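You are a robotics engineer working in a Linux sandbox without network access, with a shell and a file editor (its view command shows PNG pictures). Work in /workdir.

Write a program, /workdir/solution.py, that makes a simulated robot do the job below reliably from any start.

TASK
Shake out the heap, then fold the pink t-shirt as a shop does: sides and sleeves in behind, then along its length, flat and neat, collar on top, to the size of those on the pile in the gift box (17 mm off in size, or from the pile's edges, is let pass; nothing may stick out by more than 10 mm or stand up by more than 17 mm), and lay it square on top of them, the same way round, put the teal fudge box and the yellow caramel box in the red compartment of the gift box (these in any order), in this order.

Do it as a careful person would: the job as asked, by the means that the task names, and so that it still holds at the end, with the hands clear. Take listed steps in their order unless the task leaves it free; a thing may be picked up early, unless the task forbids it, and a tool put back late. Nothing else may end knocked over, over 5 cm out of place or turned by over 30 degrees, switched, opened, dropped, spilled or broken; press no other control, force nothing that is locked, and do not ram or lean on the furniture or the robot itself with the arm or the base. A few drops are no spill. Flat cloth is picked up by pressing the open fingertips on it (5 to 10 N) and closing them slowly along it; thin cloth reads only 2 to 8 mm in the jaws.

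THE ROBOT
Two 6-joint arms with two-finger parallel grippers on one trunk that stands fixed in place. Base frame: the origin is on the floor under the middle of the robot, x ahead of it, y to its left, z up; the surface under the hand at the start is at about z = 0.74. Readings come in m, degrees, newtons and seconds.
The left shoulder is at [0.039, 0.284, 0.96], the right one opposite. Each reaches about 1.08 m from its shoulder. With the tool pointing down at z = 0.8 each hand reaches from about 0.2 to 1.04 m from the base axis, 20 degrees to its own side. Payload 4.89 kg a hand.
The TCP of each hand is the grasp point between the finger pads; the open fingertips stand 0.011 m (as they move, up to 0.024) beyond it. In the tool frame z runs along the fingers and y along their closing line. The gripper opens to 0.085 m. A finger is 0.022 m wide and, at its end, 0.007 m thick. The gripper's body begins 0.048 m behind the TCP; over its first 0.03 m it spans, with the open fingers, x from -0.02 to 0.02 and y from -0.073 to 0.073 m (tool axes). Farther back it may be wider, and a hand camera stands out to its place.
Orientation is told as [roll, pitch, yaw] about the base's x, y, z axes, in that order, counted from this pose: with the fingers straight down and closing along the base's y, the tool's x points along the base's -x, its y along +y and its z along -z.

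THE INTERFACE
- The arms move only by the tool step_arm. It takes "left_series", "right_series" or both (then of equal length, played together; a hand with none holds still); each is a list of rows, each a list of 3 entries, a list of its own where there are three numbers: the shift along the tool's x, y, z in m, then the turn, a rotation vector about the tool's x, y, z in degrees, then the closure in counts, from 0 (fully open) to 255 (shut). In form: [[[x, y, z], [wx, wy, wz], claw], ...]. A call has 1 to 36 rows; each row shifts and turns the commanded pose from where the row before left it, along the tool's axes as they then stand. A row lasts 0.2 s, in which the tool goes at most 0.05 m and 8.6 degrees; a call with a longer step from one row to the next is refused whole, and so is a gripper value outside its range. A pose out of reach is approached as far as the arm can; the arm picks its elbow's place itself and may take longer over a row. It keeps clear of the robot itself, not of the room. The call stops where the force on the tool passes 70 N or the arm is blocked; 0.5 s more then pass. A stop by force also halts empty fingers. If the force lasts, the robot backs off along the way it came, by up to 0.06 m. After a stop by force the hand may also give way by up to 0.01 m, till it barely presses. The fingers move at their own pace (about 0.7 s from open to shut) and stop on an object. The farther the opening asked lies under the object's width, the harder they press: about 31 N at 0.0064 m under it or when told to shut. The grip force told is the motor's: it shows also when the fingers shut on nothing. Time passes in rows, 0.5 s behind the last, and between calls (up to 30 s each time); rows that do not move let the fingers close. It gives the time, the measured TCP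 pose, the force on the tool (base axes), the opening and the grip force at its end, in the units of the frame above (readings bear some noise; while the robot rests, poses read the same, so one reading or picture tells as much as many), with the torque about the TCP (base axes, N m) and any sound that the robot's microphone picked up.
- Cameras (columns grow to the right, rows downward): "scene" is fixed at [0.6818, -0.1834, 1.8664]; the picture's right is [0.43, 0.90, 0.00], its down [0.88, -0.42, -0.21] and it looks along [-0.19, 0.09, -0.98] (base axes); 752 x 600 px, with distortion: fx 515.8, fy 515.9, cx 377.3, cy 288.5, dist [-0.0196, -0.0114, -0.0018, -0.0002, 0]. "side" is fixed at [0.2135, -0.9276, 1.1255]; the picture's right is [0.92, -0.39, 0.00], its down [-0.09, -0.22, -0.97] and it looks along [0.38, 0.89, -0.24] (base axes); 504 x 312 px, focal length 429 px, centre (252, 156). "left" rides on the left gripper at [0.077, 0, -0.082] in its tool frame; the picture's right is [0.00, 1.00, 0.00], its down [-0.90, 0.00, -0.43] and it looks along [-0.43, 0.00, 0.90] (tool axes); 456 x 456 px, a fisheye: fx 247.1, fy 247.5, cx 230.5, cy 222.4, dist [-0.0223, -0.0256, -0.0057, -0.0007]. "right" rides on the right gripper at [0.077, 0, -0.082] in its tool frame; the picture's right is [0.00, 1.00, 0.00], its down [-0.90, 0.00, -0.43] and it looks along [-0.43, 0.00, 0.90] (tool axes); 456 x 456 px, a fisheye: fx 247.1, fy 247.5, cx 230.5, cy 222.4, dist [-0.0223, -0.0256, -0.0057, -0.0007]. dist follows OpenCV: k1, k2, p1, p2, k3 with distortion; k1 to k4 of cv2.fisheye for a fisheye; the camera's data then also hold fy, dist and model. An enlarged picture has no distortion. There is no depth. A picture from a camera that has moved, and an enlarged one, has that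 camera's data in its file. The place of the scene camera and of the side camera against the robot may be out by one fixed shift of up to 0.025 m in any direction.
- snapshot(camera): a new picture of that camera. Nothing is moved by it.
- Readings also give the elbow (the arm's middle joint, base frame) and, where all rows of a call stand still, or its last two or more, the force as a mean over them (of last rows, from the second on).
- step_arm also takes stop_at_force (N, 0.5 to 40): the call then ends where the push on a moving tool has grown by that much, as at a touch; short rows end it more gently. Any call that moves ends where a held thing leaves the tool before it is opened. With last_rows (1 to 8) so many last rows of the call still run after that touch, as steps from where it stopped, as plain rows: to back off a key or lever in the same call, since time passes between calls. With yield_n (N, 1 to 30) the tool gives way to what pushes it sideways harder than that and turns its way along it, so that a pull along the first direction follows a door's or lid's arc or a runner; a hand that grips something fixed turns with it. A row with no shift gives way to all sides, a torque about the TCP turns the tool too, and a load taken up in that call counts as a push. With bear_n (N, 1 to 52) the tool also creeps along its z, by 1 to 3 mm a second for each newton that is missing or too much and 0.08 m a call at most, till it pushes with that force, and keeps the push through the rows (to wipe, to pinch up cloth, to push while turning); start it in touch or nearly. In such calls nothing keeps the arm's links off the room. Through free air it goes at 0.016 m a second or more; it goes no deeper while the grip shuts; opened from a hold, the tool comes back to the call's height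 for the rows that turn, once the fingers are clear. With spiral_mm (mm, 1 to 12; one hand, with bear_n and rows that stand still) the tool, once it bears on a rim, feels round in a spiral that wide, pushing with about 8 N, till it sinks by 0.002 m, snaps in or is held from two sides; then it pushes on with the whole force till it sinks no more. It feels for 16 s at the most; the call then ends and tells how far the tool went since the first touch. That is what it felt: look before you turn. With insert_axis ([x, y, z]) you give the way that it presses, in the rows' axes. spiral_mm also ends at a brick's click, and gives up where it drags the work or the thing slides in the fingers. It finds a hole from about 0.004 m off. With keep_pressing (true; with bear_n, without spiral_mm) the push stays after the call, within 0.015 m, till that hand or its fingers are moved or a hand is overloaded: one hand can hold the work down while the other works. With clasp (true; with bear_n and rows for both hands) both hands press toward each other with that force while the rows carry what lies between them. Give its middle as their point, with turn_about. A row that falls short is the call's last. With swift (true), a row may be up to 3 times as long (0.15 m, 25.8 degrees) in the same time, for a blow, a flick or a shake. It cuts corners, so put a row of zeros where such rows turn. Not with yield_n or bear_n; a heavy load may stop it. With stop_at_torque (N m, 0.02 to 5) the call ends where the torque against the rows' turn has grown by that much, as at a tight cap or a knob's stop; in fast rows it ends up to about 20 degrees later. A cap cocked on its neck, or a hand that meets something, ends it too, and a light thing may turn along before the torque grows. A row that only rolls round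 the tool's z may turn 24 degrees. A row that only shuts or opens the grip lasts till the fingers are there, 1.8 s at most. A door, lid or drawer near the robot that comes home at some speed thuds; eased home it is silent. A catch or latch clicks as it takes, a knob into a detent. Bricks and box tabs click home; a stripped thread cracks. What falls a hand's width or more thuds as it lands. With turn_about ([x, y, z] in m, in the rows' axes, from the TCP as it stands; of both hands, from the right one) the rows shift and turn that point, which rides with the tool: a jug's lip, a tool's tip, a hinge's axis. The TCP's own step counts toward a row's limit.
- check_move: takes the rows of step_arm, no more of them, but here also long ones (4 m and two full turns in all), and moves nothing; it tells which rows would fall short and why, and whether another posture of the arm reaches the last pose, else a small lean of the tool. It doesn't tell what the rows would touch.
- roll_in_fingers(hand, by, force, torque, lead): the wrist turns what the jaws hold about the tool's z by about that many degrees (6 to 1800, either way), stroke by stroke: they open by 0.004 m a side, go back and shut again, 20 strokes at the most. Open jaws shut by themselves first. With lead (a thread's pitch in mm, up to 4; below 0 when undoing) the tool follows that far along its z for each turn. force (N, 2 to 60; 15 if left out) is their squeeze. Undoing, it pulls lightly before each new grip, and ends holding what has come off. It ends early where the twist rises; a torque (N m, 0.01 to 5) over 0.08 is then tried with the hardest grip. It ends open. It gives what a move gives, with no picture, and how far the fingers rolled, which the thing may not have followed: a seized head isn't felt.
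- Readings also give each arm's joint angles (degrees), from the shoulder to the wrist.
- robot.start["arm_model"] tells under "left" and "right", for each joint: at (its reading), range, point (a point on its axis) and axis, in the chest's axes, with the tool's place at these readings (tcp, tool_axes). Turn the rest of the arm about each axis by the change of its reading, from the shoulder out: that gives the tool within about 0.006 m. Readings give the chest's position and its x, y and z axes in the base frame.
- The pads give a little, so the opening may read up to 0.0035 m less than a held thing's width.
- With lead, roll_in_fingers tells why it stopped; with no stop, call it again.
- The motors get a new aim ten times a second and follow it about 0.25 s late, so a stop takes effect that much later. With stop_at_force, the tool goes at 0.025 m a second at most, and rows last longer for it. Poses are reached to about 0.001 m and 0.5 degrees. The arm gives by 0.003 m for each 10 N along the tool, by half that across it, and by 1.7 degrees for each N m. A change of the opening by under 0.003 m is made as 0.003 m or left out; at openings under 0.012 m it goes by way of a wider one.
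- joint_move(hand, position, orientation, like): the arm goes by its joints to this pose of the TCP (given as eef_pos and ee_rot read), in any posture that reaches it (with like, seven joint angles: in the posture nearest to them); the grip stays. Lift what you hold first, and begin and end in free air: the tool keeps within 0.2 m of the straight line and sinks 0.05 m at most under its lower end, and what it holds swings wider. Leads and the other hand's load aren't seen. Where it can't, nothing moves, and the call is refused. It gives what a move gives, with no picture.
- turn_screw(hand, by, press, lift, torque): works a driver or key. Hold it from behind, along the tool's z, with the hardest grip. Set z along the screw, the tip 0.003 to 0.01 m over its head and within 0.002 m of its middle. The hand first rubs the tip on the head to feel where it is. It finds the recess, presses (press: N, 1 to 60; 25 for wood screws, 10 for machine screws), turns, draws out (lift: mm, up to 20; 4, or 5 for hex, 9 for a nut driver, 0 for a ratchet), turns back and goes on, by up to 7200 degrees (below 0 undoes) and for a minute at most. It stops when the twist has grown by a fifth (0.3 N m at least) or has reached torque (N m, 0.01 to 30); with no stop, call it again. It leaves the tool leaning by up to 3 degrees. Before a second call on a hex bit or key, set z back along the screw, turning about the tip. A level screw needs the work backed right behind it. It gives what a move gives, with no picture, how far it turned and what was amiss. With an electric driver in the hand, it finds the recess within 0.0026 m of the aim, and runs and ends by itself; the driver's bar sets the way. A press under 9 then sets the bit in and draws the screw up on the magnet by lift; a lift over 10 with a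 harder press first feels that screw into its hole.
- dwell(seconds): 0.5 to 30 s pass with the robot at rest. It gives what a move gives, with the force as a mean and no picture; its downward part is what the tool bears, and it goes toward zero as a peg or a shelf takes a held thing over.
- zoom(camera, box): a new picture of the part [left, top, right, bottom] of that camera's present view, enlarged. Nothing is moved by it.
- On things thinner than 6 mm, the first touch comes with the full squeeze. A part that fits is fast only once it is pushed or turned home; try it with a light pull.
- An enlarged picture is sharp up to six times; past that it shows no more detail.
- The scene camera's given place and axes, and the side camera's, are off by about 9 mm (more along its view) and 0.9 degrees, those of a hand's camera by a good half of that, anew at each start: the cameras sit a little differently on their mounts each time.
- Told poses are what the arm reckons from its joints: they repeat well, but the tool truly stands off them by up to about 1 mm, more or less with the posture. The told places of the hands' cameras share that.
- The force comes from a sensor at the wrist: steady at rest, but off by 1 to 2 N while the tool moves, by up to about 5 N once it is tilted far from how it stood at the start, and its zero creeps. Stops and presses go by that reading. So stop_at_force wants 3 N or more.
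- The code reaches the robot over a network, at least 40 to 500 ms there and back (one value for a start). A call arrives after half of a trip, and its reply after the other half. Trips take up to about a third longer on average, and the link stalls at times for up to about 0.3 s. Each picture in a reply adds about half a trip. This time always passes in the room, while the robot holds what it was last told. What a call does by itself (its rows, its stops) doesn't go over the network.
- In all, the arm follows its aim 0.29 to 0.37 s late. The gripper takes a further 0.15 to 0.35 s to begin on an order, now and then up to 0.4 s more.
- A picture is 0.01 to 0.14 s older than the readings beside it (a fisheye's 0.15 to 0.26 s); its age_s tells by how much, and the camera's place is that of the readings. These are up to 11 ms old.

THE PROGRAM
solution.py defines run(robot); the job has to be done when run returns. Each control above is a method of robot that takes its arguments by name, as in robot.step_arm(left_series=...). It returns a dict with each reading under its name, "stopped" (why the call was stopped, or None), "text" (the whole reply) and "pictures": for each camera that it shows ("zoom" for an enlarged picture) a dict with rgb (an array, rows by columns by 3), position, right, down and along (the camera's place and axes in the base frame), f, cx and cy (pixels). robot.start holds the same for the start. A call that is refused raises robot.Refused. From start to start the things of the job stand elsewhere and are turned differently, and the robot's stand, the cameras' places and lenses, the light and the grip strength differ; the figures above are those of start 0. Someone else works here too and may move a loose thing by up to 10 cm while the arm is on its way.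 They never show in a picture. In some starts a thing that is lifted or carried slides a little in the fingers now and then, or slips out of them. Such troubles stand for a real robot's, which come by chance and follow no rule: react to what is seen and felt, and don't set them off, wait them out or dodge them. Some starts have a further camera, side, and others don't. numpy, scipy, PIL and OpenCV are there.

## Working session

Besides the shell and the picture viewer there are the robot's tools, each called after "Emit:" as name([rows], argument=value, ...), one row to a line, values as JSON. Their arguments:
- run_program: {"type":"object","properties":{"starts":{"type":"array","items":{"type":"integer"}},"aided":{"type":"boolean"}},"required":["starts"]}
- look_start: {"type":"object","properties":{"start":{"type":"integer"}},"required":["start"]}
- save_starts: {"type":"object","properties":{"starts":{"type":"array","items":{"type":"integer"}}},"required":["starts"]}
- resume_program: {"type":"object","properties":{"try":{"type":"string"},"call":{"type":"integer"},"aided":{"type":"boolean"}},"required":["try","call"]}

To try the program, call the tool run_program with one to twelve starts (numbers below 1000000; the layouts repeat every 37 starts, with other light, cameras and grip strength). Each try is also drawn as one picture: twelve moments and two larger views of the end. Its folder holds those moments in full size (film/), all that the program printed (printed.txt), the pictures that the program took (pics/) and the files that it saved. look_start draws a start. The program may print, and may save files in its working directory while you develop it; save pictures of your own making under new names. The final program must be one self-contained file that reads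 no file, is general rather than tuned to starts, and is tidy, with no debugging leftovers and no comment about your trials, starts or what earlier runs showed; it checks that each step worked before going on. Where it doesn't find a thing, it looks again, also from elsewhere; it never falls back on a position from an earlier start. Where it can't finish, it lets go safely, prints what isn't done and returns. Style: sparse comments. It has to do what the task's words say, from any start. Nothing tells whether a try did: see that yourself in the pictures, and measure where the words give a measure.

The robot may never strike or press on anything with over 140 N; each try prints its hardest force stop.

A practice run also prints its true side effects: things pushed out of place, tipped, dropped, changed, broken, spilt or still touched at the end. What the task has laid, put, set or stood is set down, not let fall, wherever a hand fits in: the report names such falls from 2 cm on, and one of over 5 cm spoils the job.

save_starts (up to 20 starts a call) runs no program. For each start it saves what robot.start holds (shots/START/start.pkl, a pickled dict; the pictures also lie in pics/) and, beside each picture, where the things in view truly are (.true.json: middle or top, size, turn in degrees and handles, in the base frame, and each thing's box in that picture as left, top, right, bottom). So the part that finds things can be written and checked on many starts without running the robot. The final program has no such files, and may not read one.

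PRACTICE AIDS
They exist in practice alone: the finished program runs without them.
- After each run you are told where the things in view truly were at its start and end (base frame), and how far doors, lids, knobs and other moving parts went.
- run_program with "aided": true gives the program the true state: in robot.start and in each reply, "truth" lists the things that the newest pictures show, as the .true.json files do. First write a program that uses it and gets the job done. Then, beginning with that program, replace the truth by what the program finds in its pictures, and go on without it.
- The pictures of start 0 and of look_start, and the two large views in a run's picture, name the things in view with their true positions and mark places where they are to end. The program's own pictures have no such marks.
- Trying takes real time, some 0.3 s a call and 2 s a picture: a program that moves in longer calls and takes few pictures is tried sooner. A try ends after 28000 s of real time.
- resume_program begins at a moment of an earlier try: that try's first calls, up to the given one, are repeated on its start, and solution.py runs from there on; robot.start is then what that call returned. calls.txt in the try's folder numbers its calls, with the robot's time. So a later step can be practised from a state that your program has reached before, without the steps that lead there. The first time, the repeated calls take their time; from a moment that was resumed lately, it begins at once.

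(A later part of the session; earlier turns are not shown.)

View /workdir/dev/v.jpg

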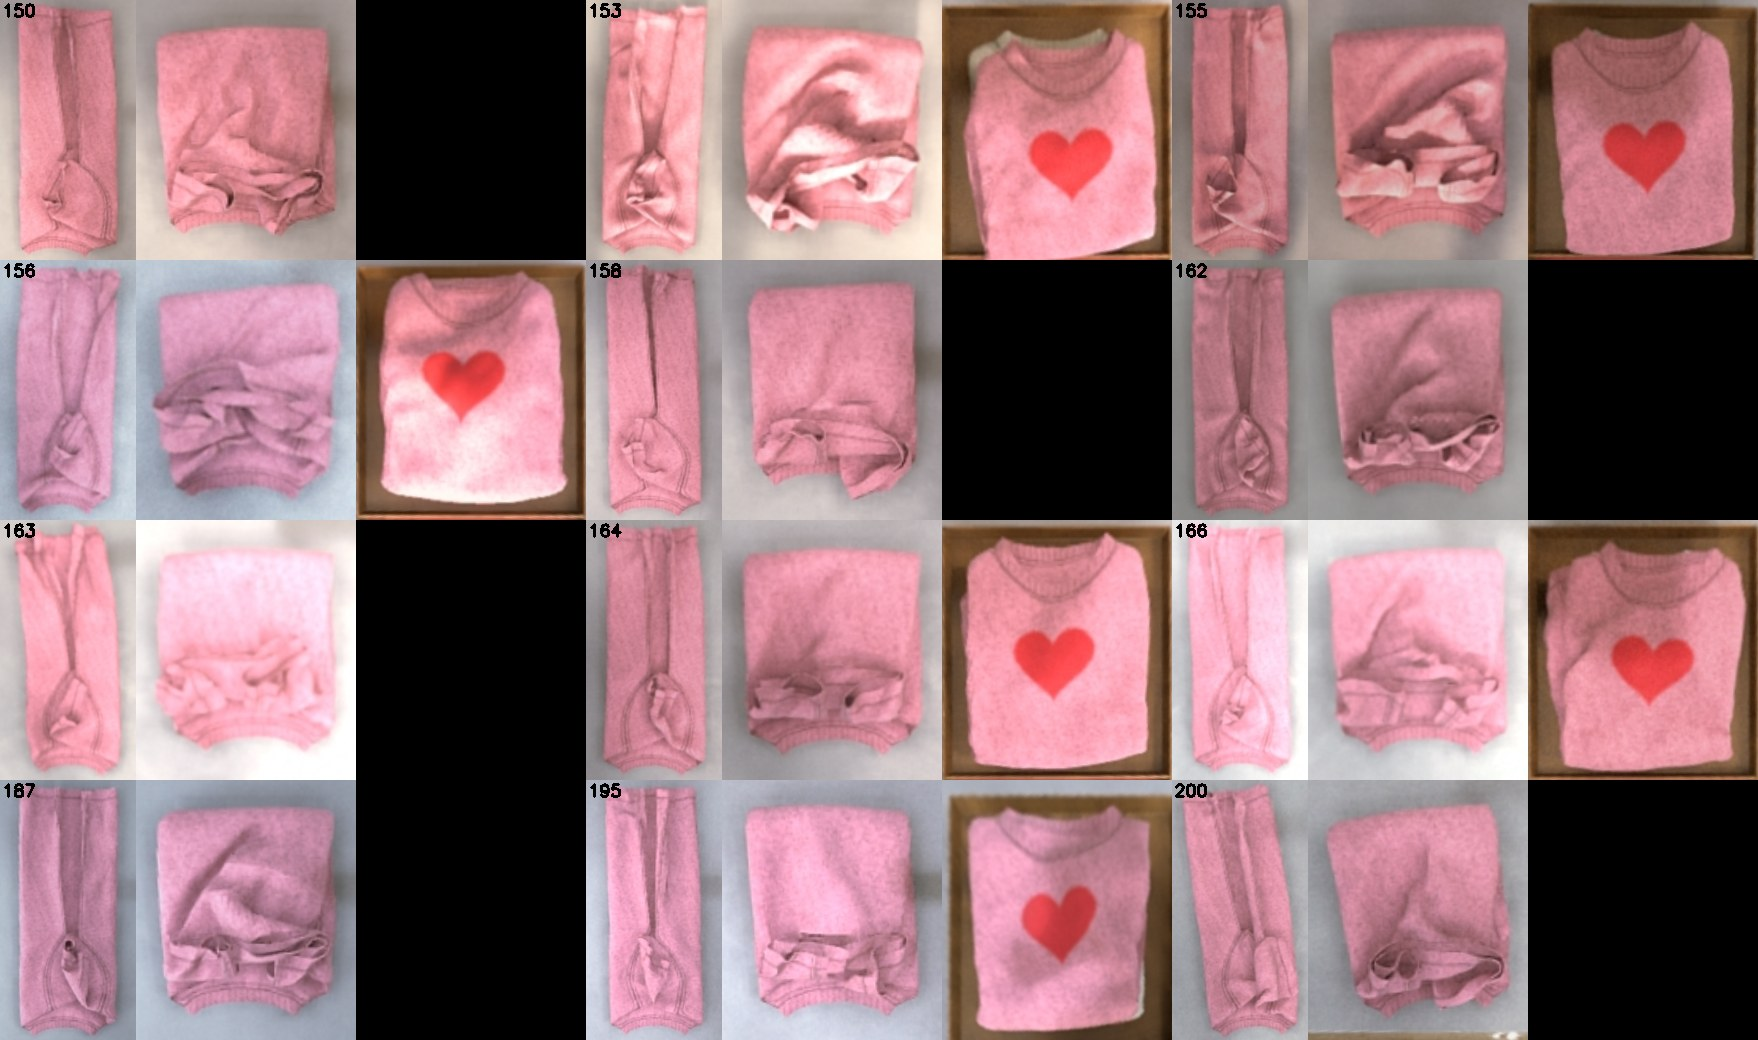

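```bash
cd /workdir && wc -l src/*.py && cat src/50_shirt.py
```

```text
  311 src/10_motion.py
  165 src/20_vision.py
  207 src/30_finding.py
  154 src/40_site.py
  468 src/50_shirt.py
  103 src/60_sweets.py
   17 src/70_run.py
 1425 total


class Folder:
    """Shakes the shirt out, folds it face down on the bench, and lays it on the pile."""

    TRIES = 20
    CUFF_SCORE = -5.0
    FOLD_OPENING = 0.03

    def __init__(self, site):
        self.site, self.arms, self.eyes, self.bench = site, site.arms, site.eyes, site.bench
        self.middle = site.heap
        self.next_cuff, self.has_cuff = None, False
        self.tries_left, self.misses = self.TRIES, 0

    @property
    def fussy(self):
        return self.tries_left > self.TRIES // 2

    def work(self):
        steps = (self.take_up, self.shake_out, self.smooth, self.fold_left, self.fold_right,
                 self.fold_length, self.lay_on_pile, self.flatten, self.check_pile)
        while True:
            try:
                for step in steps:
                    self.repeat_if_missed(step)
                return
            except Setback as setback:
                self.put_down()
                self.tries_left -= 1
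                if not self.tries_left:
                    raise
                print(f"Shaking the shirt out again: {setback}.")

    def repeat_if_missed(self, step):
        for misses in range(3):
            self.misses = misses
            try:
                return step()
            except Missed as missed:
                why = str(missed)
        raise Setback(why)

    def holding(self, hands):
        return all(self.arms.claw[h] == SHUT and self.arms.opening(h) > 0.0008 for h in hands)

    def pinch(self, grips, opening=0.04, force=7.0, z=TABLE + 0.003, high=0.08):
        """Presses the open fingertips on the cloth and shuts them; a grip is a place, a yaw and a lean."""
        arms = self.arms

        def above(height):
            return {h: arms.tips_at(h, place, z + height, yaw, lean, opening).after(Pose(claw=claw_for(opening)))
                    for h, (place, yaw, lean) in grips.items()}

        arms.travel(above(high))
        arms.go(in_step([above(0.03), above(0.008), above(0.0)]))
        if any(norm(arms.tips(h)[:2] - grips[h][0]) > 0.012 or arms.tips(h)[2] > z + 0.04 for h in grips):
            self.let_go(grips)
            raise Missed("a hand didn't get to the cloth")
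        arms.work_claws(grips, [claw_for(opening)] * 3 * self.misses + [SHUT], bear_n=force)
        if not self.holding(grips):
            self.let_go(grips)
            raise Missed("the fingers closed on nothing")

    def carry(self, stages, **options):
        done = self.arms.go(in_step(stages), **options)
        if not self.holding(stages[0]):
            raise Setback("the shirt slipped")
        if not done and "stop_at_force" not in options:
            raise Setback("an arm was stopped")

    def let_go(self, hands, opening=0.04, wipe=(0.0, 0.0)):
        """Opens the fingers and draws them off; with wipe, they first brush the pinched edge down that way."""
        arms, ways = self.arms, {}
        arms.work_claws(hands, [claw_for(opening)])
        for h in hands:
            here = arms.pose(h)
            ends = [here.p + share * np.append(wipe, 0.0) for share in (1, 0.75, 0.5, 0.25)]
            p = next((end for end in ends if norm(arms.reaching(h, end, here.lean)) < 45), here.p)
            back = p - 0.03 * arms.axes(h)[:, 2]
            ways[h] = [Pose(p), Pose(back), Pose(back + 0.045 * UP)]
        arms.go(ways)

    def put_down(self):
        """Lays whatever the hands still hold out on the bench."""
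        arms, at = self.arms, self.site.at
        hands = [h for h in HANDS if arms.claw[h] == SHUT]
        held = [h for h in hands if self.holding([h])]
        if any(arms.position(h)[2] > TABLE + 0.08 or not self.site.on_bench(arms.position(h)) for h in held):
            lifted = {h: Pose(np.append(arms.position(h)[:2], TABLE + 0.5)) for h in held}
            if len(held) == 2:
                half = norm(arms.position("left") - arms.position("right")) / 2
                arms.go(in_step([lifted] + [{h: Pose(at(u, side * half, height)) for h, side in zip(HANDS, (1, -1))}
                                            for u, height in ((0.35, 0.45), (0.1, 0.04))]))
            else:
                (hand, other), side = (HANDS, 1) if held == ["left"] else (HANDS[::-1], -1)
                arms.travel({other: arms.parked(other).after(Pose(claw=0))})
                top = at(0.22, -0.1 * side, 0.58)
                arms.go({hand: [lifted[hand], Pose(top, None, (0, 0))]})
                arms.go({hand: [Pose(top - 0.1 * UP), Pose(top)] * 3 + [Pose()]}, step=0.101)
                arms.go({hand: Pose(at(0.22, 0.2 * side, 0.04))})
                hands = held
            self.middle = self.bench.at(0.22)
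        if hands:
            self.let_go(hands)

    def left_aside(self):
        v = max(0.42, self.bench.of(self.middle)[1] + 0.35)
        return {"left": Pose(self.site.at(0.15, v, 0.3), self.bench.yaw, (0, 0), 0)}

    def see(self, z=TABLE + 0.005, height=0.5):
        """A picture of the shirt from straight above, and its outline."""
        for _ in range(3):
            view = self.eyes.look("right", self.middle - 0.045 * self.bench.along, height, self.bench.yaw, self.left_aside())
            outline = find_cloth(view, self.middle, 0.45, z=z)
            if outline is None:
                outline = self.eyes.search(lambda seen: find_cloth(seen, *Site.WHOLE_TABLE), "the shirt")
            expected, self.middle = self.middle, (outline.min(0) + outline.max(0)) / 2
            if norm(self.middle - expected) < 0.1:
                break
        return view, outline

    def take_up(self):
        """Takes a cuff in the right hand; failing that, a corner."""
        site, arms, z = self.site, self.arms, TABLE + 0.002
        views, site.heap_views = site.heap_views, []
        sightings = [(view, find_cloth(view, self.middle, 0.3, z=z)) for view in views]
        sightings = [s for s in sightings if s[1] is not None] or [self.see(z, 0.42)]
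        score, cuff, side = max((find_cuff(*s, z) for s in sightings), key=lambda found: found[0])
        outline, way = sightings[-1][1], self.next_cuff
        self.has_cuff = way is not None
        for _ in range(3):
            if way is not None or score < self.CUFF_SCORE or not self.within_reach(cuff.origin):
                break
            view = self.eyes.look("right", cuff.at(-0.06), 0.34, cuff.yaw, {"left": arms.parked("left")})
            outline, expected = find_cloth(view, cuff.at(-0.08), 0.35, z=z), cuff
            if outline is None:
                raise Missed("the shirt has gone")
            score, cuff, side = find_cuff(view, outline, z)
            if score >= self.CUFF_SCORE - 2 and norm(expected.origin - cuff.origin) < 0.015:
                self.has_cuff, yaw = True, arms.yaw_for("right", cuff.origin, cuff.yaw)
                return self.pinch({"right": (cuff.at(-0.024, 0.023 * side), yaw, (0, 0))}, high=0.14)
        arms.travel({"left": arms.parked("left")})
        middle, clear = outline.mean(0), np.array([p for p in outline[::3] if self.within_reach(p)])
        if site.on_board(middle) and len(clear) < 30:
            self.take_from_box(middle)
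            raise Missed("it lay in the gift box")
        if len(clear) < 10 or not self.misses and way is None and score >= self.CUFF_SCORE and site.on_bench(middle):
            self.draw_nearer(middle)
            raise Missed("its cuff was out of reach")
        if way is None:
            way = heading(self.bench.yaw + (125 if self.tries_left % 2 else 55))
        self.pinch_tip("right", farthest(clear, way), outline, 0)

    def within_reach(self, place):
        return self.site.on_bench(place) and norm(place - self.arms.base["right"][:2]) < 0.98

    def draw_nearer(self, middle):
        """Slides the heap toward the bench."""
        arms, base = self.arms, self.arms.base["right"][:2]
        place = base + unit(middle - base) * min(norm(middle - base), 1.02)
        shift = 0.16 * unit(self.bench.at(0.1) - place)
        self.pinch({"right": (place, bearing(place - base), (0, 0))}, z=TABLE + 0.025, high=0.12)
        self.carry([{"right": Pose(arms.position("right") + np.append(shift, 0.005))}], step=0.03)
        self.let_go(["right"])
        self.middle = middle + shift

    def take_from_box(self, middle):
        """Moves the shirt from the pile back to the bench, by its collar if the arm gets to that."""
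        pile, base = self.site.pile, self.arms.base["left"][:2]
        u, v = np.clip(pile.of(middle), -0.07, 0.07)
        places = [pile.at(np.clip(u + du, -0.09, 0.085), v) for du in (0.085, 0.04, 0.0, -0.07)][self.misses:]
        place = next((p for p in places if norm(p - base) < 1.0), places[-1])
        self.pinch({"left": (place, bearing(place - base), (0, 0))}, z=PILE_TOP + 0.004, high=0.12)
        self.put_down()

    def pinch_tip(self, hand, tip, outline, turn):
        outward = tip - outline[np.linalg.norm(outline - tip, axis=1) < 0.06].mean(0)
        yaw = self.arms.yaw_for(hand, tip, bearing(outward) + turn)
        self.pinch({hand: (tip - (0.008 + 0.01 * self.misses) * unit(outward), yaw, (0, 0))}, high=0.14)

    def shake_out(self):
        """Gets the shirt to hang by both cuffs and lays it down. A cuff in the right hand is kept from round to round."""
        self.next_cuff, both = None, False
        for turn in (-90, 90, -90, 0):
            if not both:
                self.shake_by_one_hand(turn)
                self.repeat_if_missed(self.take_far_end)
            left_at = self.shake_by_both_hands()
            if open_hem(self.see_laid()[1], self.bench):
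                return self.let_go(["right"])
            both = self.repeat_if_missed(lambda: self.take_second_cuff(*self.see_laid(), 3.5 * self.has_cuff, left_at))
            if not (both or self.has_cuff):
                break
        raise Setback("it doesn't hang by both cuffs")

    def shake_by_one_hand(self, turn):
        """Shakes the shirt and lays it across the bench, which leaves the other sleeve at its far end."""
        at, u = self.site.at, 0.25
        top = at(u, 0.03, 0.62)
        way = [Pose(self.arms.position("right") + rise * UP) for rise in (0.025, 0.2)] + [Pose(top, self.bench.yaw + turn, (0, 0))]
        way += [Pose(top - 0.1 * UP), Pose(top)] * 3 + [Pose(), Pose()]
        self.carry([{"right": pose} for pose in way], step=0.101, turn=14.0)
        self.middle = self.bench.at(u - 0.03)
        self.carry([{"right": Pose(at(*place))} for place in
                    ((u, 0.16, 0.6), (u - 0.01, 0.13, 0.48), (u - 0.06, -0.25, 0.08), (u - 0.06, -0.31, 0.05))])

    def see_laid(self):
        """The left hand's picture and outline of the shirt, while the right still holds it."""
        place = self.middle + 0.14 * self.bench.left - 0.04 * self.bench.along
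        view = self.eyes.look("left", place, 0.4, self.bench.yaw)
        outline = find_cloth(view, self.middle, 0.4, z=TABLE + 0.01)
        if outline is None:
            raise Setback("the shirt isn't where it was laid")
        return view, outline

    def take_second_cuff(self, view, outline, leeway=0.0, tried=np.inf):
        """Takes a cuff far from the right hand in the left, if one shows elsewhere than at a place already tried."""
        arms, held = self.arms, self.arms.position("right")[:2]
        score, cuff, _ = find_cuff(view, outline, TABLE + 0.01, lambda p: norm(p - held) > 0.38 and norm(p - tried) > 0.1)
        if score < self.CUFF_SCORE - leeway:
            return False
        top = np.sign(cuff.left @ (cuff.origin - held))
        self.pinch({"left": (cuff.at(-0.008, 0.012 * top), arms.yaw_for("left", cuff.origin, cuff.yaw + 180), (0, 0))})
        return True

    def take_far_end(self):
        view, outline = self.see_laid()
        away = np.linalg.norm(outline - self.arms.position("right")[:2], axis=1)
        if away.max() < 0.4:
            raise Setback("it doesn't open out")
        if not self.take_second_cuff(view, outline):
            self.pinch_tip("left", outline[np.argmax(away)], outline, 180)

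    def spread(self, u, height, half):
        v = min(half, 0.235)
        return {"left": Pose(self.site.at(u, v, height), self.bench.yaw - 90, (0, 0)),
                "right": Pose(self.site.at(u, v - 2 * half, height), None, (0, 0))}

    def shake_by_both_hands(self):
        """Shakes the stretched shirt and lays it down, hem away from the robot; gives where the left hand let go."""
        arms, u, end = self.arms, 0.22, 0.07
        half = min(0.205, norm(arms.position("left") - arms.position("right")) / 2)
        self.carry([{h: Pose(arms.position(h) + 0.15 * UP) for h in HANDS}, self.spread(u, 0.47, half)], step=0.06)
        self.carry([self.spread(u, 0.47, 0.275)], stop_at_force=3)
        half = norm(arms.position("left") - arms.position("right")) / 2 - 0.006
        self.carry([self.spread(u, height, half) for height in (0.39, 0.49, 0.39, 0.49, 0.49)], step=0.11)
        self.carry([self.spread(end + du, height, half) for du, height in ((0.4, 0.42), (0.38, 0.36), (0.06, 0.06), (0.0, 0.03))])
        self.middle = self.bench.at(end + 0.17)
        self.let_go(["left"])
        return arms.position("left")[:2]

    def smooth(self):
        """Lifts the shirt by its hem and draws it out to its full length, which unrolls the shoulders and sleeves."""
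        hem = open_hem(self.see()[1], self.bench)
        if hem is None:
            raise Setback("its hem doesn't lie open")
        half = hem.width / 2 - 0.018
        self.pinch({h: (hem.at(-0.015, side * half), hem.yaw - 90, (0, 0)) for h, side in zip(HANDS, (1, -1))})

        def holding(frame, u, height):
            return {h: self.arms.tips_at(h, frame.at(u, side * (half + 0.001)), TABLE + height, frame.yaw - 90)
                    for h, side in zip(HANDS, (1, -1))}

        end = self.site.hem_line
        way = ((0.17, 0.2), (0.11, 0.39), (-0.1, 0.43), (-0.1, 0.43), (-0.07, 0.37), (0.31, 0.035), (end - 0.015, 0.03), (end, 0.008))
        self.middle = self.bench.at(end - 0.2)
        self.carry([holding(hem, -0.02, 0.04)] + [holding(self.bench, *place) for place in way])
        self.let_go(HANDS, wipe=0.03 * self.bench.along)

    def see_body(self, width, z=TABLE + 0.005):
        """Checks that the shirt lies face down, at full length and about that wide."""
        view, outline = self.see(z)
        face_up = print_area(view, outline, TABLE) > 0.0025
        self.next_cuff = None if width < 0.2 else self.bench.left if face_up else -self.bench.left
        if face_up:
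            raise Setback("it lies face up")
        body = body_of(outline, self.bench)
        if body is None or abs(body.length - SHIRT_LENGTH) > 0.025 or abs(body.width - width) > 0.025:
            raise Setback("it doesn't lie flat")
        return body, outline

    def fold_left(self):
        self.eyes.true_height("right", self.middle, TABLE + 0.004, 0.3, self.bench.yaw, self.left_aside())
        body, outline = self.see_body(0.32)
        if self.fussy and lopsided(outline, body) > 0.02:
            raise Setback("a shoulder is rolled up")
        self.fold_side(body, outline, 1)

    def fold_right(self):
        self.fold_side(*self.see_body(0.15 + self.site.pile.width / 2), -1)

    def fold_side(self, body, outline, side):
        """Lays a side and its sleeve over the back, a little past the pile's width, since the ends spread when they hang."""
        out = side * body.left
        hem_hand, cuff_hand = HANDS[::side]
        u, v = body.of(outline).T

        def arc(place, extra, steep, land):
            width, level = self.site.pile.width + extra, np.clip(body.of(place)[0], -0.3, -0.05)
            line = width / 2 if side > 0 else width - v[np.abs(u - level) < 0.02].max()
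            reach, t = (place - body.origin) @ out - line, np.linspace(0, 1, 9)[:, None]
            radius = reach - self.FOLD_OPENING / 2 * np.minimum(1, 3 * t)
            return np.c_[place + (radius * np.cos(np.pi * t) - reach) * out,
                         TABLE + steep * radius * np.sin(np.pi * t) + 0.004 + (land - 0.004) * t]

        corner, cuff = farthest(outline, body.along + out), farthest(outline, out)
        insets = sorted(product((0.022, 0.04, 0.06, 0.08), (0.02, 0.04, 0.06)), key=sum)
        self.fold_over(({hem_hand: arc(corner - 0.011 * out - from_hem * body.along, -0.018, 1.0, 0.008),
                         cuff_hand: arc(cuff - from_cuff * out, -0.009, 0.8, 0.01 if side > 0 else 0.02)},
                        body.yaw, (0, 15, -15, 30, -30, 45, -45)) for from_hem, from_cuff in insets)
        self.let_go(HANDS, 0.035, -0.025 * out)
        self.middle = self.middle - 0.07 * out

    def fold_length(self):
        """Lays the hem's half over the collar's, with both hands turned alike so that they gather as much cloth."""
        outline = self.see_body(self.site.pile.width - 0.015, TABLE + 0.008)[1]
        strip = squared(outline, self.bench)
        if self.fussy and sticking_out(outline, strip) > 0.014:
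            raise Setback("something sticks out of the folded sides")
        crease, t = self.site.pile.length + 0.007 - strip.length / 2, np.linspace(0, 1, 9)[:, None]

        def arc(inset, v):
            radius = strip.length / 2 - inset - crease - 0.015 * np.minimum(1, 2 * t)
            return np.c_[strip.at(crease + radius * np.cos(np.pi * t), v), TABLE + 0.004 + 0.02 * t + 0.8 * radius * np.sin(np.pi * t)]

        self.fold_over(({"left": arc(inset, 0.06), "right": arc(inset, -0.06)}, strip.yaw, (turn,))
                       for inset in (0.022, 0.04, 0.06, 0.08) for turn in (-35, -45, -55))
        self.let_go(HANDS, 0.035)
        self.middle = strip.at(crease - 0.11)

    def fold_over(self, plans):
        """Pinches the cloth and leads it along the arcs of the first plan that the arms can follow."""
        for arcs, yaw, turns in plans:
            grips = self.fold_grips(arcs, yaw, turns)
            if grips:
                self.pinch({h: (arcs[h][0, :2], *grips[h]) for h in HANDS}, self.FOLD_OPENING)
                stages = [{h: self.arms.tips_at(h, arc[k], arc[k, 2], *grips[h]) for h, arc in arcs.items()} for k in range(1, 9)]
                return self.carry(stages, step=0.04)
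        raise Setback("the arms can't both get at it")

    def fold_grips(self, arcs, yaw, turns):
        """For two hands' arcs, the least turned and leaned grips with which the arms reach and keep apart."""
        arms, choices = self.arms, {}
        for h, arc in arcs.items():
            choices[h] = []
            for turn in turns:
                for way in (yaw + turn, yaw + turn + 180):
                    way = arms.yaw_for(h, arc[0], way)
                    for tilt in (0, 12, -12, 24, -24, 33, -33, 40, -40):
                        lean = tilt * heading(way)
                        places = [fingertips_at(p, p[2], way, lean) for p in (arc[0], arc[0] + 0.08 * UP, arc[4], arc[8] + 0.08 * UP)]
                        off = abs(way - arms.arm_bearing(h, arc[0]))
                        if off < 150 and all(arms.fits(h, p, lean) for p in places):
                            bodies = [arms.body(h, p, orientation(way, lean)) for p in places]
                            choices[h].append((turn ** 2 + tilt ** 2 + off, way, lean, bodies))
        pairs = sorted(((a, b) for a in choices["left"] for b in choices["right"]), key=lambda ab: ab[0][0] + ab[1][0])
        for margin in (0.045, 0.025):
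            for pair in pairs:
                if all(apart(a, b) > margin for a, b in zip(pair[0][3], pair[1][3])):
                    return {h: choice[1:3] for h, choice in zip(HANDS, pair)}
        return None

    def astride(self, hand, frame, u, z, half, roll):
        """A hand to its side of a frame's middle line, closing along it, pitched only as the reach asks; or None."""
        side = 1 if hand == "left" else -1
        level = frame.yaw - 90 * side
        for pitch in range(0, 55, 5):
            axes = Rotation.from_rotvec(np.append(-pitch * frame.left, 0), degrees=True).apply(orientation(level, roll * frame.left).T).T
            yaw, lean = yaw_and_lean(axes)
            pose = Pose(fingertips_at(frame.at(u, side * half), z, yaw, lean), level + wrap(yaw - level), lean)
            if self.arms.fits(hand, pose.p, lean):
                return pose
        return None

    def pair(self, frame, u, z, half, rolls):
        """Both hands side by side, their fingertips either side of a frame's middle line."""
        return {h: self.astride(h, frame, u, z, half, roll)
                or self.arms.tips_at(h, frame.at(u, side * half), z, frame.yaw - 90 * side, roll * frame.left)
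                for h, side, roll in zip(HANDS, (1, -1), rolls)}

    def rolls_for(self, u, half, most):
        """The least sideways leans with which both hands get that far over the pile; or None."""
        rolls = [first_found(roll if self.astride(h, self.site.pile, u, PILE_TOP + 0.24, half, roll) else None
                             for roll in range(least, most + 1, 5)) for h, least in zip(HANDS, (-15, 15))]
        return None if None in rolls else rolls

    def check_bundle(self, outline, frame, allowed):
        """Checks that the shirt is folded to the pile's size."""
        pile, bundle = self.site.pile, squared(outline, frame)
        if sticking_out(outline, bundle) > allowed:
            raise Setback("it isn't folded neatly")
        if max(abs(bundle.length + 0.003 - pile.length), abs(bundle.width + 0.003 - pile.width)) > allowed + 0.002:
            raise Setback("it isn't folded to size")
        return bundle

    def lay_on_pile(self):
        self.site.measure_pile()
        self.move_bundle(self.check_bundle(self.see(TABLE + 0.018, 0.42)[1], self.bench, 0.035))

    def move_bundle(self, bundle):
        """Lifts the folded shirt by its fold and lays it on the pile, collar first.

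        The hands keep their sideways lean throughout, since a change shears the hanging shirt. Where they can't get
        over the pile's far end, they swing the collar out to it.
        """
        pile, half = self.site.pile, 0.064
        hanging, start, end = pile.length - 0.03, pile.length / 2 + 0.02, 0.043 - pile.length / 2
        choices = [(start, 30)] + [(u, 45) for u in np.arange(0.005, end, -0.01)]
        far, rolls = next(((u, rolls) for u, most in choices if (rolls := self.rolls_for(u, half, most))), (end, (15, 45)))

        def holding(frame, way):
            return [self.pair(frame, u, PILE_TOP + height, half, rolls) for u, height in way]

        grip, low = Frame(bundle.at(bundle.length / 2 - 0.015), bundle.yaw), TABLE - PILE_TOP
        self.pinch({h: (grip.at(0, side * half), grip.yaw - 90 * side, roll * grip.left)
                    for h, side, roll in zip(HANDS, (1, -1), rolls)}, 0.05, 10.0, TABLE + 0.006)
        self.middle = bundle.origin
        self.carry(holding(grip, ((-0.03, low + 0.07), (-0.15, low + 0.21), (-0.17, hanging + 0.04))))
        self.middle = pile.origin
        if far == start:
            self.carry(holding(pile, [(start, hanging + 0.04)] + [(start, hanging + 0.02)] * 3), step=0.035)
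            way = ((start - 0.015, hanging), (start - 0.065, hanging - 0.025), (end + 0.025, 0.05), (end, 0.015))
        else:
            self.carry(holding(pile, [(far, hanging + 0.035)] * 3), step=0.035)
            swing = ((-0.08, 0.035), (-0.16, 0.035), (-0.08, 0.035), (0.0, 0.015), (-0.04, -0.115), (-0.08, -0.165))
            self.carry(holding(pile, [(far + du, hanging + dz) for du, dz in swing]), step=0.147, turn=25.0)
            way = [(end, 0.015)]
        self.carry(holding(pile, way), step=0.03)
        self.let_go(HANDS, 0.045)

    def flatten(self):
        """Pats the shirt till nothing stands up from it."""
        limit = PILE_TOP + FOLDED_HEIGHT + 0.017
        for shift in (0.0, 0.015, 0.007):
            self.pat(shift)
            top = top_of_cloth(self.site.view_pile_side(limit), self.site.pile)
            if top is None or top < limit:
                return
        if self.fussy:
            raise Setback("something stands up from it")

    def pat(self, shift):
        """Pats the shirt flat with the left hand's open fingertips, from the fold to the shoulders."""
        arms, pile, way = self.arms, self.site.pile, []
        lean = norm(arms.reaching("left", np.append(pile.at(0.072), PILE_TOP + 0.05)))
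        outward = bearing(pile.origin - arms.base["left"][:2])
        yaw = pile.yaw if lean < 8 else outward if lean < 33 else outward + 174
        for row, (u, depth) in enumerate(zip(np.linspace(-0.093, 0.068, 6) + shift, (0.007, 0.008, 0.009, 0.011, 0.011, 0.01))):
            for v in (0.023, -0.023)[::1 if row % 2 else -1]:
                high, low = (arms.tips_at("left", pile.at(u, v), PILE_TOP + z, yaw, (0, 0), 0.085) for z in (0.05, depth))
                if norm(high.lean) < 58:
                    way += [high, high, low, low, high]
        if way:
            arms.travel({"left": way[0].after(Pose(claw=0)), "right": arms.parked("right")})
            arms.go({"left": way})

    def check_pile(self):
        """Checks the shirt against the pile's edges."""
        z, view = PILE_TOP + 0.016, self.site.follow_box()
        pile, outline = self.site.pile, find_cloth(view, self.site.pile.origin, 0.3, z=z)
        if outline is None or print_area(view, outline, z) < 0.0015:
            raise Setback("it doesn't lie print up on the pile")
        bundle = self.check_bundle(outline, pile, 0.012)
        u, v = pile.of(outline).T
        off = np.array([u.max(), -u.min(), v.max(), -v.min()]) - np.repeat([pile.length, pile.width], 2) / 2
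        if off.max() > 0.013 or off.min() < -0.014 or abs(bundle.yaw - pile.yaw) > 5:
            raise Setback("it doesn't lie square on the pile")
```

```bash
cd /workdir && cat src/10_motion.py src/70_run.py && cat dev/end.py dev/var.py build.sh
```

```text
from itertools import product

import cv2
import numpy as np
from scipy import ndimage, optimize
from scipy.spatial import cKDTree
from scipy.spatial.transform import Rotation

HANDS = ("left", "right")
UP = np.array([0.0, 0.0, 1.0])
TOOL_DOWN = np.diag([-1.0, 1.0, -1.0])
SHUT = 255
STRETCHED = 0.806

TABLE = 0.74
BOARD_TOP, BOX_FLOOR, PILE_TOP = TABLE + 0.008, TABLE + 0.012, TABLE + 0.052
CLEAR = TABLE + 0.17
SWEET_LENGTH, SWEET_WIDTH, SWEET_HEIGHT = 0.075, 0.036, 0.024
SHIRT_LENGTH, FOLDED_HEIGHT = 0.43, 0.021


class Setback(Exception):
    """A step didn't work."""


class Missed(Setback):
    """A grasp took nothing, so the step can simply be tried again."""


def unit(v):
    v = np.asarray(v, float)
    return v / (np.linalg.norm(v) + 1e-12)


def norm(v):
    return float(np.linalg.norm(v))


def rms(v):
    return float(np.sqrt(np.mean(np.square(v))))


def bearing(v):
    return float(np.degrees(np.arctan2(v[1], v[0])))


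def heading(deg):
    return np.array([np.cos(np.radians(deg)), np.sin(np.radians(deg))])


def perp(v):
    return np.array([-v[1], v[0]])


def wrap(deg, period=360.0):
    return (deg + period / 2) % period - period / 2


def first_found(results):
    return next((result for result in results if result is not None), None)


def in_step(stages):
    return {h: [stage[h] for stage in stages] for h in stages[0]}


def claw_for(opening):
    return int(np.clip(round(SHUT * (1 - opening / 0.0852)), 0, SHUT))


def tip_length(opening):
    return 0.0239 - 2.5 * max(opening - 0.012, 0.0) ** 2


def orientation(yaw, lean):
    """Tool axes for a yaw and a lean: the way, and by how many degrees, the fingers point off the vertical."""
    tilt = Rotation.from_rotvec([lean[1], -lean[0], 0.0], degrees=True)
    return (tilt * Rotation.from_euler("z", yaw, degrees=True)).as_matrix() @ TOOL_DOWN


def yaw_and_lean(axes):
    lean = unit(axes[:2, 2]) * np.degrees(np.arccos(np.clip(-axes[2, 2], -1, 1)))
    return bearing((orientation(0, lean) @ TOOL_DOWN).T @ -axes[:, 0]), lean


def fingertips_at(place, z, yaw, lean, opening=0.004):
    """Where the TCP is when the fingertips stand over a place with their lowest corner at height z."""
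    axes = orientation(yaw, lean)
    corner = max(np.abs(axes[2]) @ (0.011, opening / 2 + 0.005, 0.0), np.abs(axes[2]) @ (0.02, 0.05 + opening / 4, -0.05))
    return np.append(place[:2], z + corner) - tip_length(opening) * axes[:, 2]


def apart(a, b):
    """The least room between two sets of balls."""
    return float((np.linalg.norm(a[:, None, :3] - b[None, :, :3], axis=-1) - a[:, None, 3] - b[None, :, 3]).min())


class Pose:
    """A waypoint; what is None stays as it is."""

    def __init__(self, p=None, yaw=None, lean=None, claw=None):
        self.p = None if p is None else np.array(p, float)
        self.lean = None if lean is None else np.array(lean, float)
        self.yaw, self.claw = yaw, claw

    def after(self, other):
        pairs = zip((self.p, self.yaw, self.lean, self.claw), (other.p, other.yaw, other.lean, other.claw))
        return Pose(*(old if new is None else new for new, old in pairs))


class Arms:
    def __init__(self, robot):
        self.robot = robot
        self.now = robot.start
        self.claw = {h: SHUT if self.now[h + "_grasp_force"] > 5 else claw_for(self.opening(h)) for h in HANDS}
        self.base = {"left": np.array([0.06, 0.42, 0.96]), "right": np.array([0.06, -0.42, 0.96])}

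    def position(self, hand):
        return np.array(self.now[hand + "_eef_pos"])

    def axes(self, hand):
        return Rotation.from_euler("xyz", self.now[hand + "_ee_rot"], degrees=True).as_matrix() @ TOOL_DOWN

    def force(self, hand):
        return np.array(self.now[hand + "_ft_force"])

    def opening(self, hand):
        return self.now[hand + "_opening"]

    def arm_bearing(self, hand, p):
        d = p[:2] - self.base[hand][:2]
        offset = np.degrees(np.arcsin(min(1.0, 0.134 / max(norm(d), 1e-6))))
        return bearing(d) + (offset if hand == "left" else -offset)

    def pose(self, hand):
        p, axes = self.position(hand), self.axes(hand)
        yaw, lean = yaw_and_lean(axes)
        middle = self.arm_bearing(hand, p - 0.242 * axes[:, 2])
        return Pose(p, middle + wrap(yaw - middle), lean, self.claw[hand])

    def wrist(self, hand, p, along):
        """The wrist's three joints, from the tool back to the forearm's end, and the step from the arm's plane inward."""
        last = p - 0.242 * along
        across = np.append(perp(heading(self.arm_bearing(hand, last))), 0.0)
        inward = across * (-0.134 if hand == "left" else 0.134)
        middle = last - 0.1 * unit(np.cross(along, across))
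        return last, middle, middle - inward, inward

    def span(self, hand, p, lean):
        """Distance from shoulder to wrist that a pose asks of the arm."""
        return norm(self.wrist(hand, p, orientation(0, lean)[:, 2])[2] - self.base[hand])

    def body(self, hand, p, axes):
        """Balls (x, y, z, radius) that cover an arm."""
        last, middle, first, inward = self.wrist(hand, p, axes[:, 2])
        base = self.base[hand]
        span = min(norm(first - base), 0.816)
        way = unit(first - base)
        foot = (0.425 ** 2 - 0.392 ** 2 + span ** 2) / (2 * span)
        elbow = base + foot * way + np.sqrt(max(0.425 ** 2 - foot ** 2, 0.0)) * unit(UP - way[2] * way)
        x, y, z = axes.T
        links = [(base + inward, elbow + inward, 0.06), (elbow + 1.1 * inward, elbow, 0.068), (elbow, first, 0.048),
                 (first, middle, 0.05), (middle, last + 0.2 * (last - middle), 0.048),
                 (last - 0.02 * z, p - 0.085 * z, 0.045), (p - 0.06 * z - 0.055 * y, p - 0.06 * z + 0.055 * y, 0.024),
                 (p - 0.09 * z, p - 0.09 * z + 0.077 * x, 0.026), (p - 0.02 * y, p + 0.02 * y, 0.02)]
        steps = np.linspace(0, 1, 9)[:, None]
        return np.vstack([np.c_[a + steps * (b - a), np.full(len(steps), r)] for a, b, r in links])

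    def gap(self, tools):
        """The least room between the two arms, for a place and axes of each tool."""
        return apart(*(self.body(h, *tools[h]) for h in HANDS))

    def cramped(self, hand, p, lean):
        """Whether the wrist would come too near the arm's own foot."""
        wrist = p - 0.242 * orientation(0, lean)[:, 2]
        return norm(wrist[:2] - self.base[hand][:2]) < np.interp(p[2], [0.8, 0.9, 1.1], [0.29, 0.24, 0.21])

    def fits(self, hand, p, lean):
        return self.span(hand, p, lean) <= STRETCHED and not self.cramped(hand, p, lean)

    def reaching(self, hand, p, lean=(0.0, 0.0)):
        """The lean nearest to the given one with which the arm reaches p."""
        lean = np.array(lean, float)
        if self.fits(hand, p, lean):
            return lean
        outward = unit(p[:2] - self.base[hand][:2])
        most = (-45.0 if self.cramped(hand, p, lean) else 68.0) * outward
        low, high = 0.0, 1.0
        for _ in range(9):
            mid = (low + high) / 2
            low, high = (low, mid) if self.fits(hand, p, lean + mid * (most - lean)) else (mid, high)
        return lean + high * (most - lean)

    def tips_at(self, hand, place, z, yaw, lean=(0.0, 0.0), opening=0.004):
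        """The pose that brings the fingertips to height z over a place, leaning more where the reach asks for it."""
        for _ in range(2):
            lean = self.reaching(hand, fingertips_at(place, z, yaw, lean, opening), lean)
        return Pose(fingertips_at(place, z, yaw, lean, opening), yaw, lean)

    def tips(self, hand):
        return self.position(hand) + tip_length(self.opening(hand)) * self.axes(hand)[:, 2]

    def yaw_for(self, hand, place, yaw, period=360.0):
        """The equivalent yaw nearest to the middle of the wrist's range."""
        middle = self.arm_bearing(hand, np.asarray(place))
        return middle + wrap(yaw - middle, period)

    def path(self, ways, step, turn):
        """Yields the tools' places and axes, and the claws, from row to row."""
        at = {h: self.pose(h) for h in ways}
        for i in range(max(len(w) for w in ways.values())):
            goal = {h: w[i].after(at[h]) if i < len(w) else at[h] for h, w in ways.items()}
            ends = {h: [self.reaching(h, q.p, q.lean) for q in (at[h], goal[h])] for h in ways}
            count = max(max(norm(goal[h].p - at[h].p) / step,
                            np.hypot(goal[h].yaw - at[h].yaw, norm(ends[h][1] - ends[h][0])) / turn) for h in ways)
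            count = max(1, int(np.ceil(count - 1e-6)))
            for k in range(1, count + 1):
                t, tools = k / count, {}
                for h in ways:
                    p = at[h].p + t * (goal[h].p - at[h].p)
                    lean = self.reaching(h, p, ends[h][0] + t * (ends[h][1] - ends[h][0]))
                    tools[h] = (p, orientation(at[h].yaw + t * (goal[h].yaw - at[h].yaw), lean))
                yield tools, {h: goal[h].claw for h in ways}
            at = goal

    def crowding(self, ways):
        """How much the arms lack of a safe gap between them, summed along the ways."""
        still = {h: (self.position(h), self.axes(h)) for h in HANDS}
        return sum(max(0.035 - self.gap({**still, **tools}), 0.0) ** 2 for tools, _ in self.path(ways, 0.04, 12.0))

    def rows(self, ways, step, turn):
        state = {h: (self.position(h) - self.give(h), self.axes(h)) for h in ways}
        series = {h: [] for h in ways}
        for tools, claws in self.path(ways, step, turn):
            self.append_rows(series, state, tools, claws, max(step, 0.048), max(turn, 8.2))
        return series

    @staticmethod
    def append_rows(series, state, targets, claws, longest, widest):
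        turns = {h: Rotation.from_matrix(state[h][1].T @ axes) for h, (_, axes) in targets.items()}
        parts = max(max(norm(p - state[h][0]) / longest, np.degrees(turns[h].magnitude()) / widest)
                    for h, (p, _) in targets.items())
        parts = max(1, int(np.ceil(parts - 0.03)))
        for h, (p, _) in targets.items():
            shift, turn = (p - state[h][0]) / parts, turns[h].as_rotvec(degrees=True) / parts
            for _ in range(parts):
                here, axes = state[h]
                series[h].append([(axes.T @ shift).tolist(), turn.tolist(), int(claws[h])])
                state[h] = (here + shift, axes @ Rotation.from_rotvec(turn, degrees=True).as_matrix())

    def give(self, hand):
        """How far a push from below holds the tool off its commanded place."""
        push = self.force(hand)[2]
        return UP * 0.0003 * push if push > 3 and self.axes(hand)[2, 2] < -0.8 else np.zeros(3)

    def play(self, series, **options):
        """Runs rows; False where a stop or the reach cut them short."""
        for first in range(0, len(next(iter(series.values()))), 36):
            part = {h: rows[first:first + 36] for h, rows in series.items()}
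            self.now = self.robot.step_arm(**{h + "_series": rows for h, rows in part.items()}, **options)
            self.claw.update({h: rows[-1][2] for h, rows in part.items()})
            if self.now["stopped"] or "out of reach" in self.now["text"]:
                return False
        return True

    def go(self, ways, step=0.048, turn=8.0, **options):
        """Leads the hands through their waypoints, in step with each other; an empty hand in the way is parked first."""
        ways = {h: w if isinstance(w, list) else [w] for h, w in ways.items()}
        for idle in set(HANDS) - set(ways):
            if self.claw[idle] != SHUT and self.crowding(ways) > 1e-4:
                self.play(self.rows(self.routes({idle: self.parked(idle)})[0], 0.11, 20.0), swift=True)
        if step > 0.048 or turn > 8.2:
            options["swift"] = True
        return self.play(self.rows(ways, step, turn), **options)

    def work_claws(self, hands, claws, **options):
        return self.play({h: [[[0, 0, 0], [0, 0, 0], c] for c in claws] for h in hands}, **options)

    def routes(self, goals):
        """Ways to the goals above all that stands on the table: both hands at once, or one waiting for the other."""
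        ways = {}
        for h, goal in goals.items():
            here = self.pose(h)
            goal = goal.after(here)
            floor = CLEAR if norm(goal.p[:2] - here.p[:2]) > 0.08 else 0.0
            over = np.append(goal.p[:2], max(goal.p[2], floor))
            ways[h] = [Pose(np.append(here.p[:2], max(here.p[2], floor))), Pose(over, goal.yaw, goal.lean, goal.claw), goal]
        routes = [ways]
        if len(ways) == 2:
            for first, second in (HANDS, HANDS[::-1]):
                (rise, over, goal), aside = ways[second], self.parked(second)
                for wait in (Pose(), Pose((aside.p + over.p) / 2, over.yaw, over.lean), aside):
                    routes.append({first: [*ways[first][:2], Pose(), ways[first][2]], second: [rise, wait, over, goal]})
                routes.append({first: [ways[first][0], Pose(), *ways[first][1:], Pose()], second: [rise, aside, Pose(), over, goal]})
        return routes

    def travel(self, goals, settle=0):
        """Takes empty hands to their goals, clear of each other."""
        for attempt in range(3):
            routes = self.routes(goals)
            route = next((route for route in routes[attempt:] if self.crowding(route) < 1e-4), None)
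            route = route or sorted(routes, key=self.crowding)[attempt % len(routes)]
            if self.go({h: way + [Pose()] * settle for h, way in route.items()}, step=0.11, turn=20.0):
                return True
            if "other arm" not in self.now["text"]:
                break
        return False

    def parked(self, hand):
        side = 1 if hand == "left" else -1
        return Pose([0.45, side * 0.5, 1.08], side * 20.0, (0, 0))


def run(robot):
    arms = Arms(robot)
    undone = ["folding the shirt and laying it on the pile", "packing the teal fudge box", "packing the yellow caramel box"]
    try:
        site = Site(arms)
        site.measure_pile()
        Folder(site).work()
        undone.pop(0)
        packer = Packer(site)
        for colour in ("teal", "yellow"):
            packer.pack(colour)
            undone.pop(0)
    except (Setback, robot.Refused) as setback:
        print(f"Stopped, as {setback}. Not done: {', '.join(undone)}.")
    arms.travel({h: arms.parked(h).after(Pose(claw=0)) for h in HANDS})
def report(tag):
    T=G.robot.th('pink'); P=G.robot.th('white'); F=Frame(P['centre'],P['yaw']+90)
    LOG('RESULT',tag,'top',T['top_z'],'corners',(1000*F.of(T['corners'])).round().astype(int).tolist(),'z',[round(1000*c[2])-794 for c in T['corners']],'hem',(1000*F.of(T['own_corners'][:2])).round().astype(int).tolist(),'neck',(1000*F.of(T['neck'])).round())
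def _edges(s,o,frame,*a):
    if frame is not G.site.pile: return
    u,v=frame.of(o).T
    LOG('EDGES',(1000*(np.array([u.max(),-u.min(),v.max(),-v.min()])-np.repeat([frame.length,frame.width],2)/2)).round())
    if G.robot.T: report('')
wrapm(Folder,'check_bundle',before=_edges)
wrapm(Folder,'flatten',before=lambda s: G.robot.T and report('laid'))
class Late(Exception): pass
def _late(s):
    if time.time()-G.robot.t0>G.V.get('wall',1e9): raise Late
wrapm(Folder,'take_up',before=_late)
def _redo(s,r):
    if G.V.get('redo'): G.V['redo']-=1; raise Setback('FORCED')
wrapm(Folder,'check_pile',after=_redo)
def main(robot):
    idx=which(robot.start['pictures']['scene']); G.V=V={**VAR.get('all',{}),**VAR.get(idx,{})}; LOG('VAR',idx,V)
    for k,x in V.items(): setattr(Folder,k,x)
    if not V.get('sweets'): Packer.pack=lambda *a: None
    _run(robot)
VAR={"all":dict(wall=1250,sweets=0,redo=0)}
#!/bin/bash
cd /workdir
if [ -n "$1" ]; then cat src/*.py dev/dbg.py dev/known.py dev/spy.py "$@" > solution.py; else cat src/*.py > solution.py; fi
```

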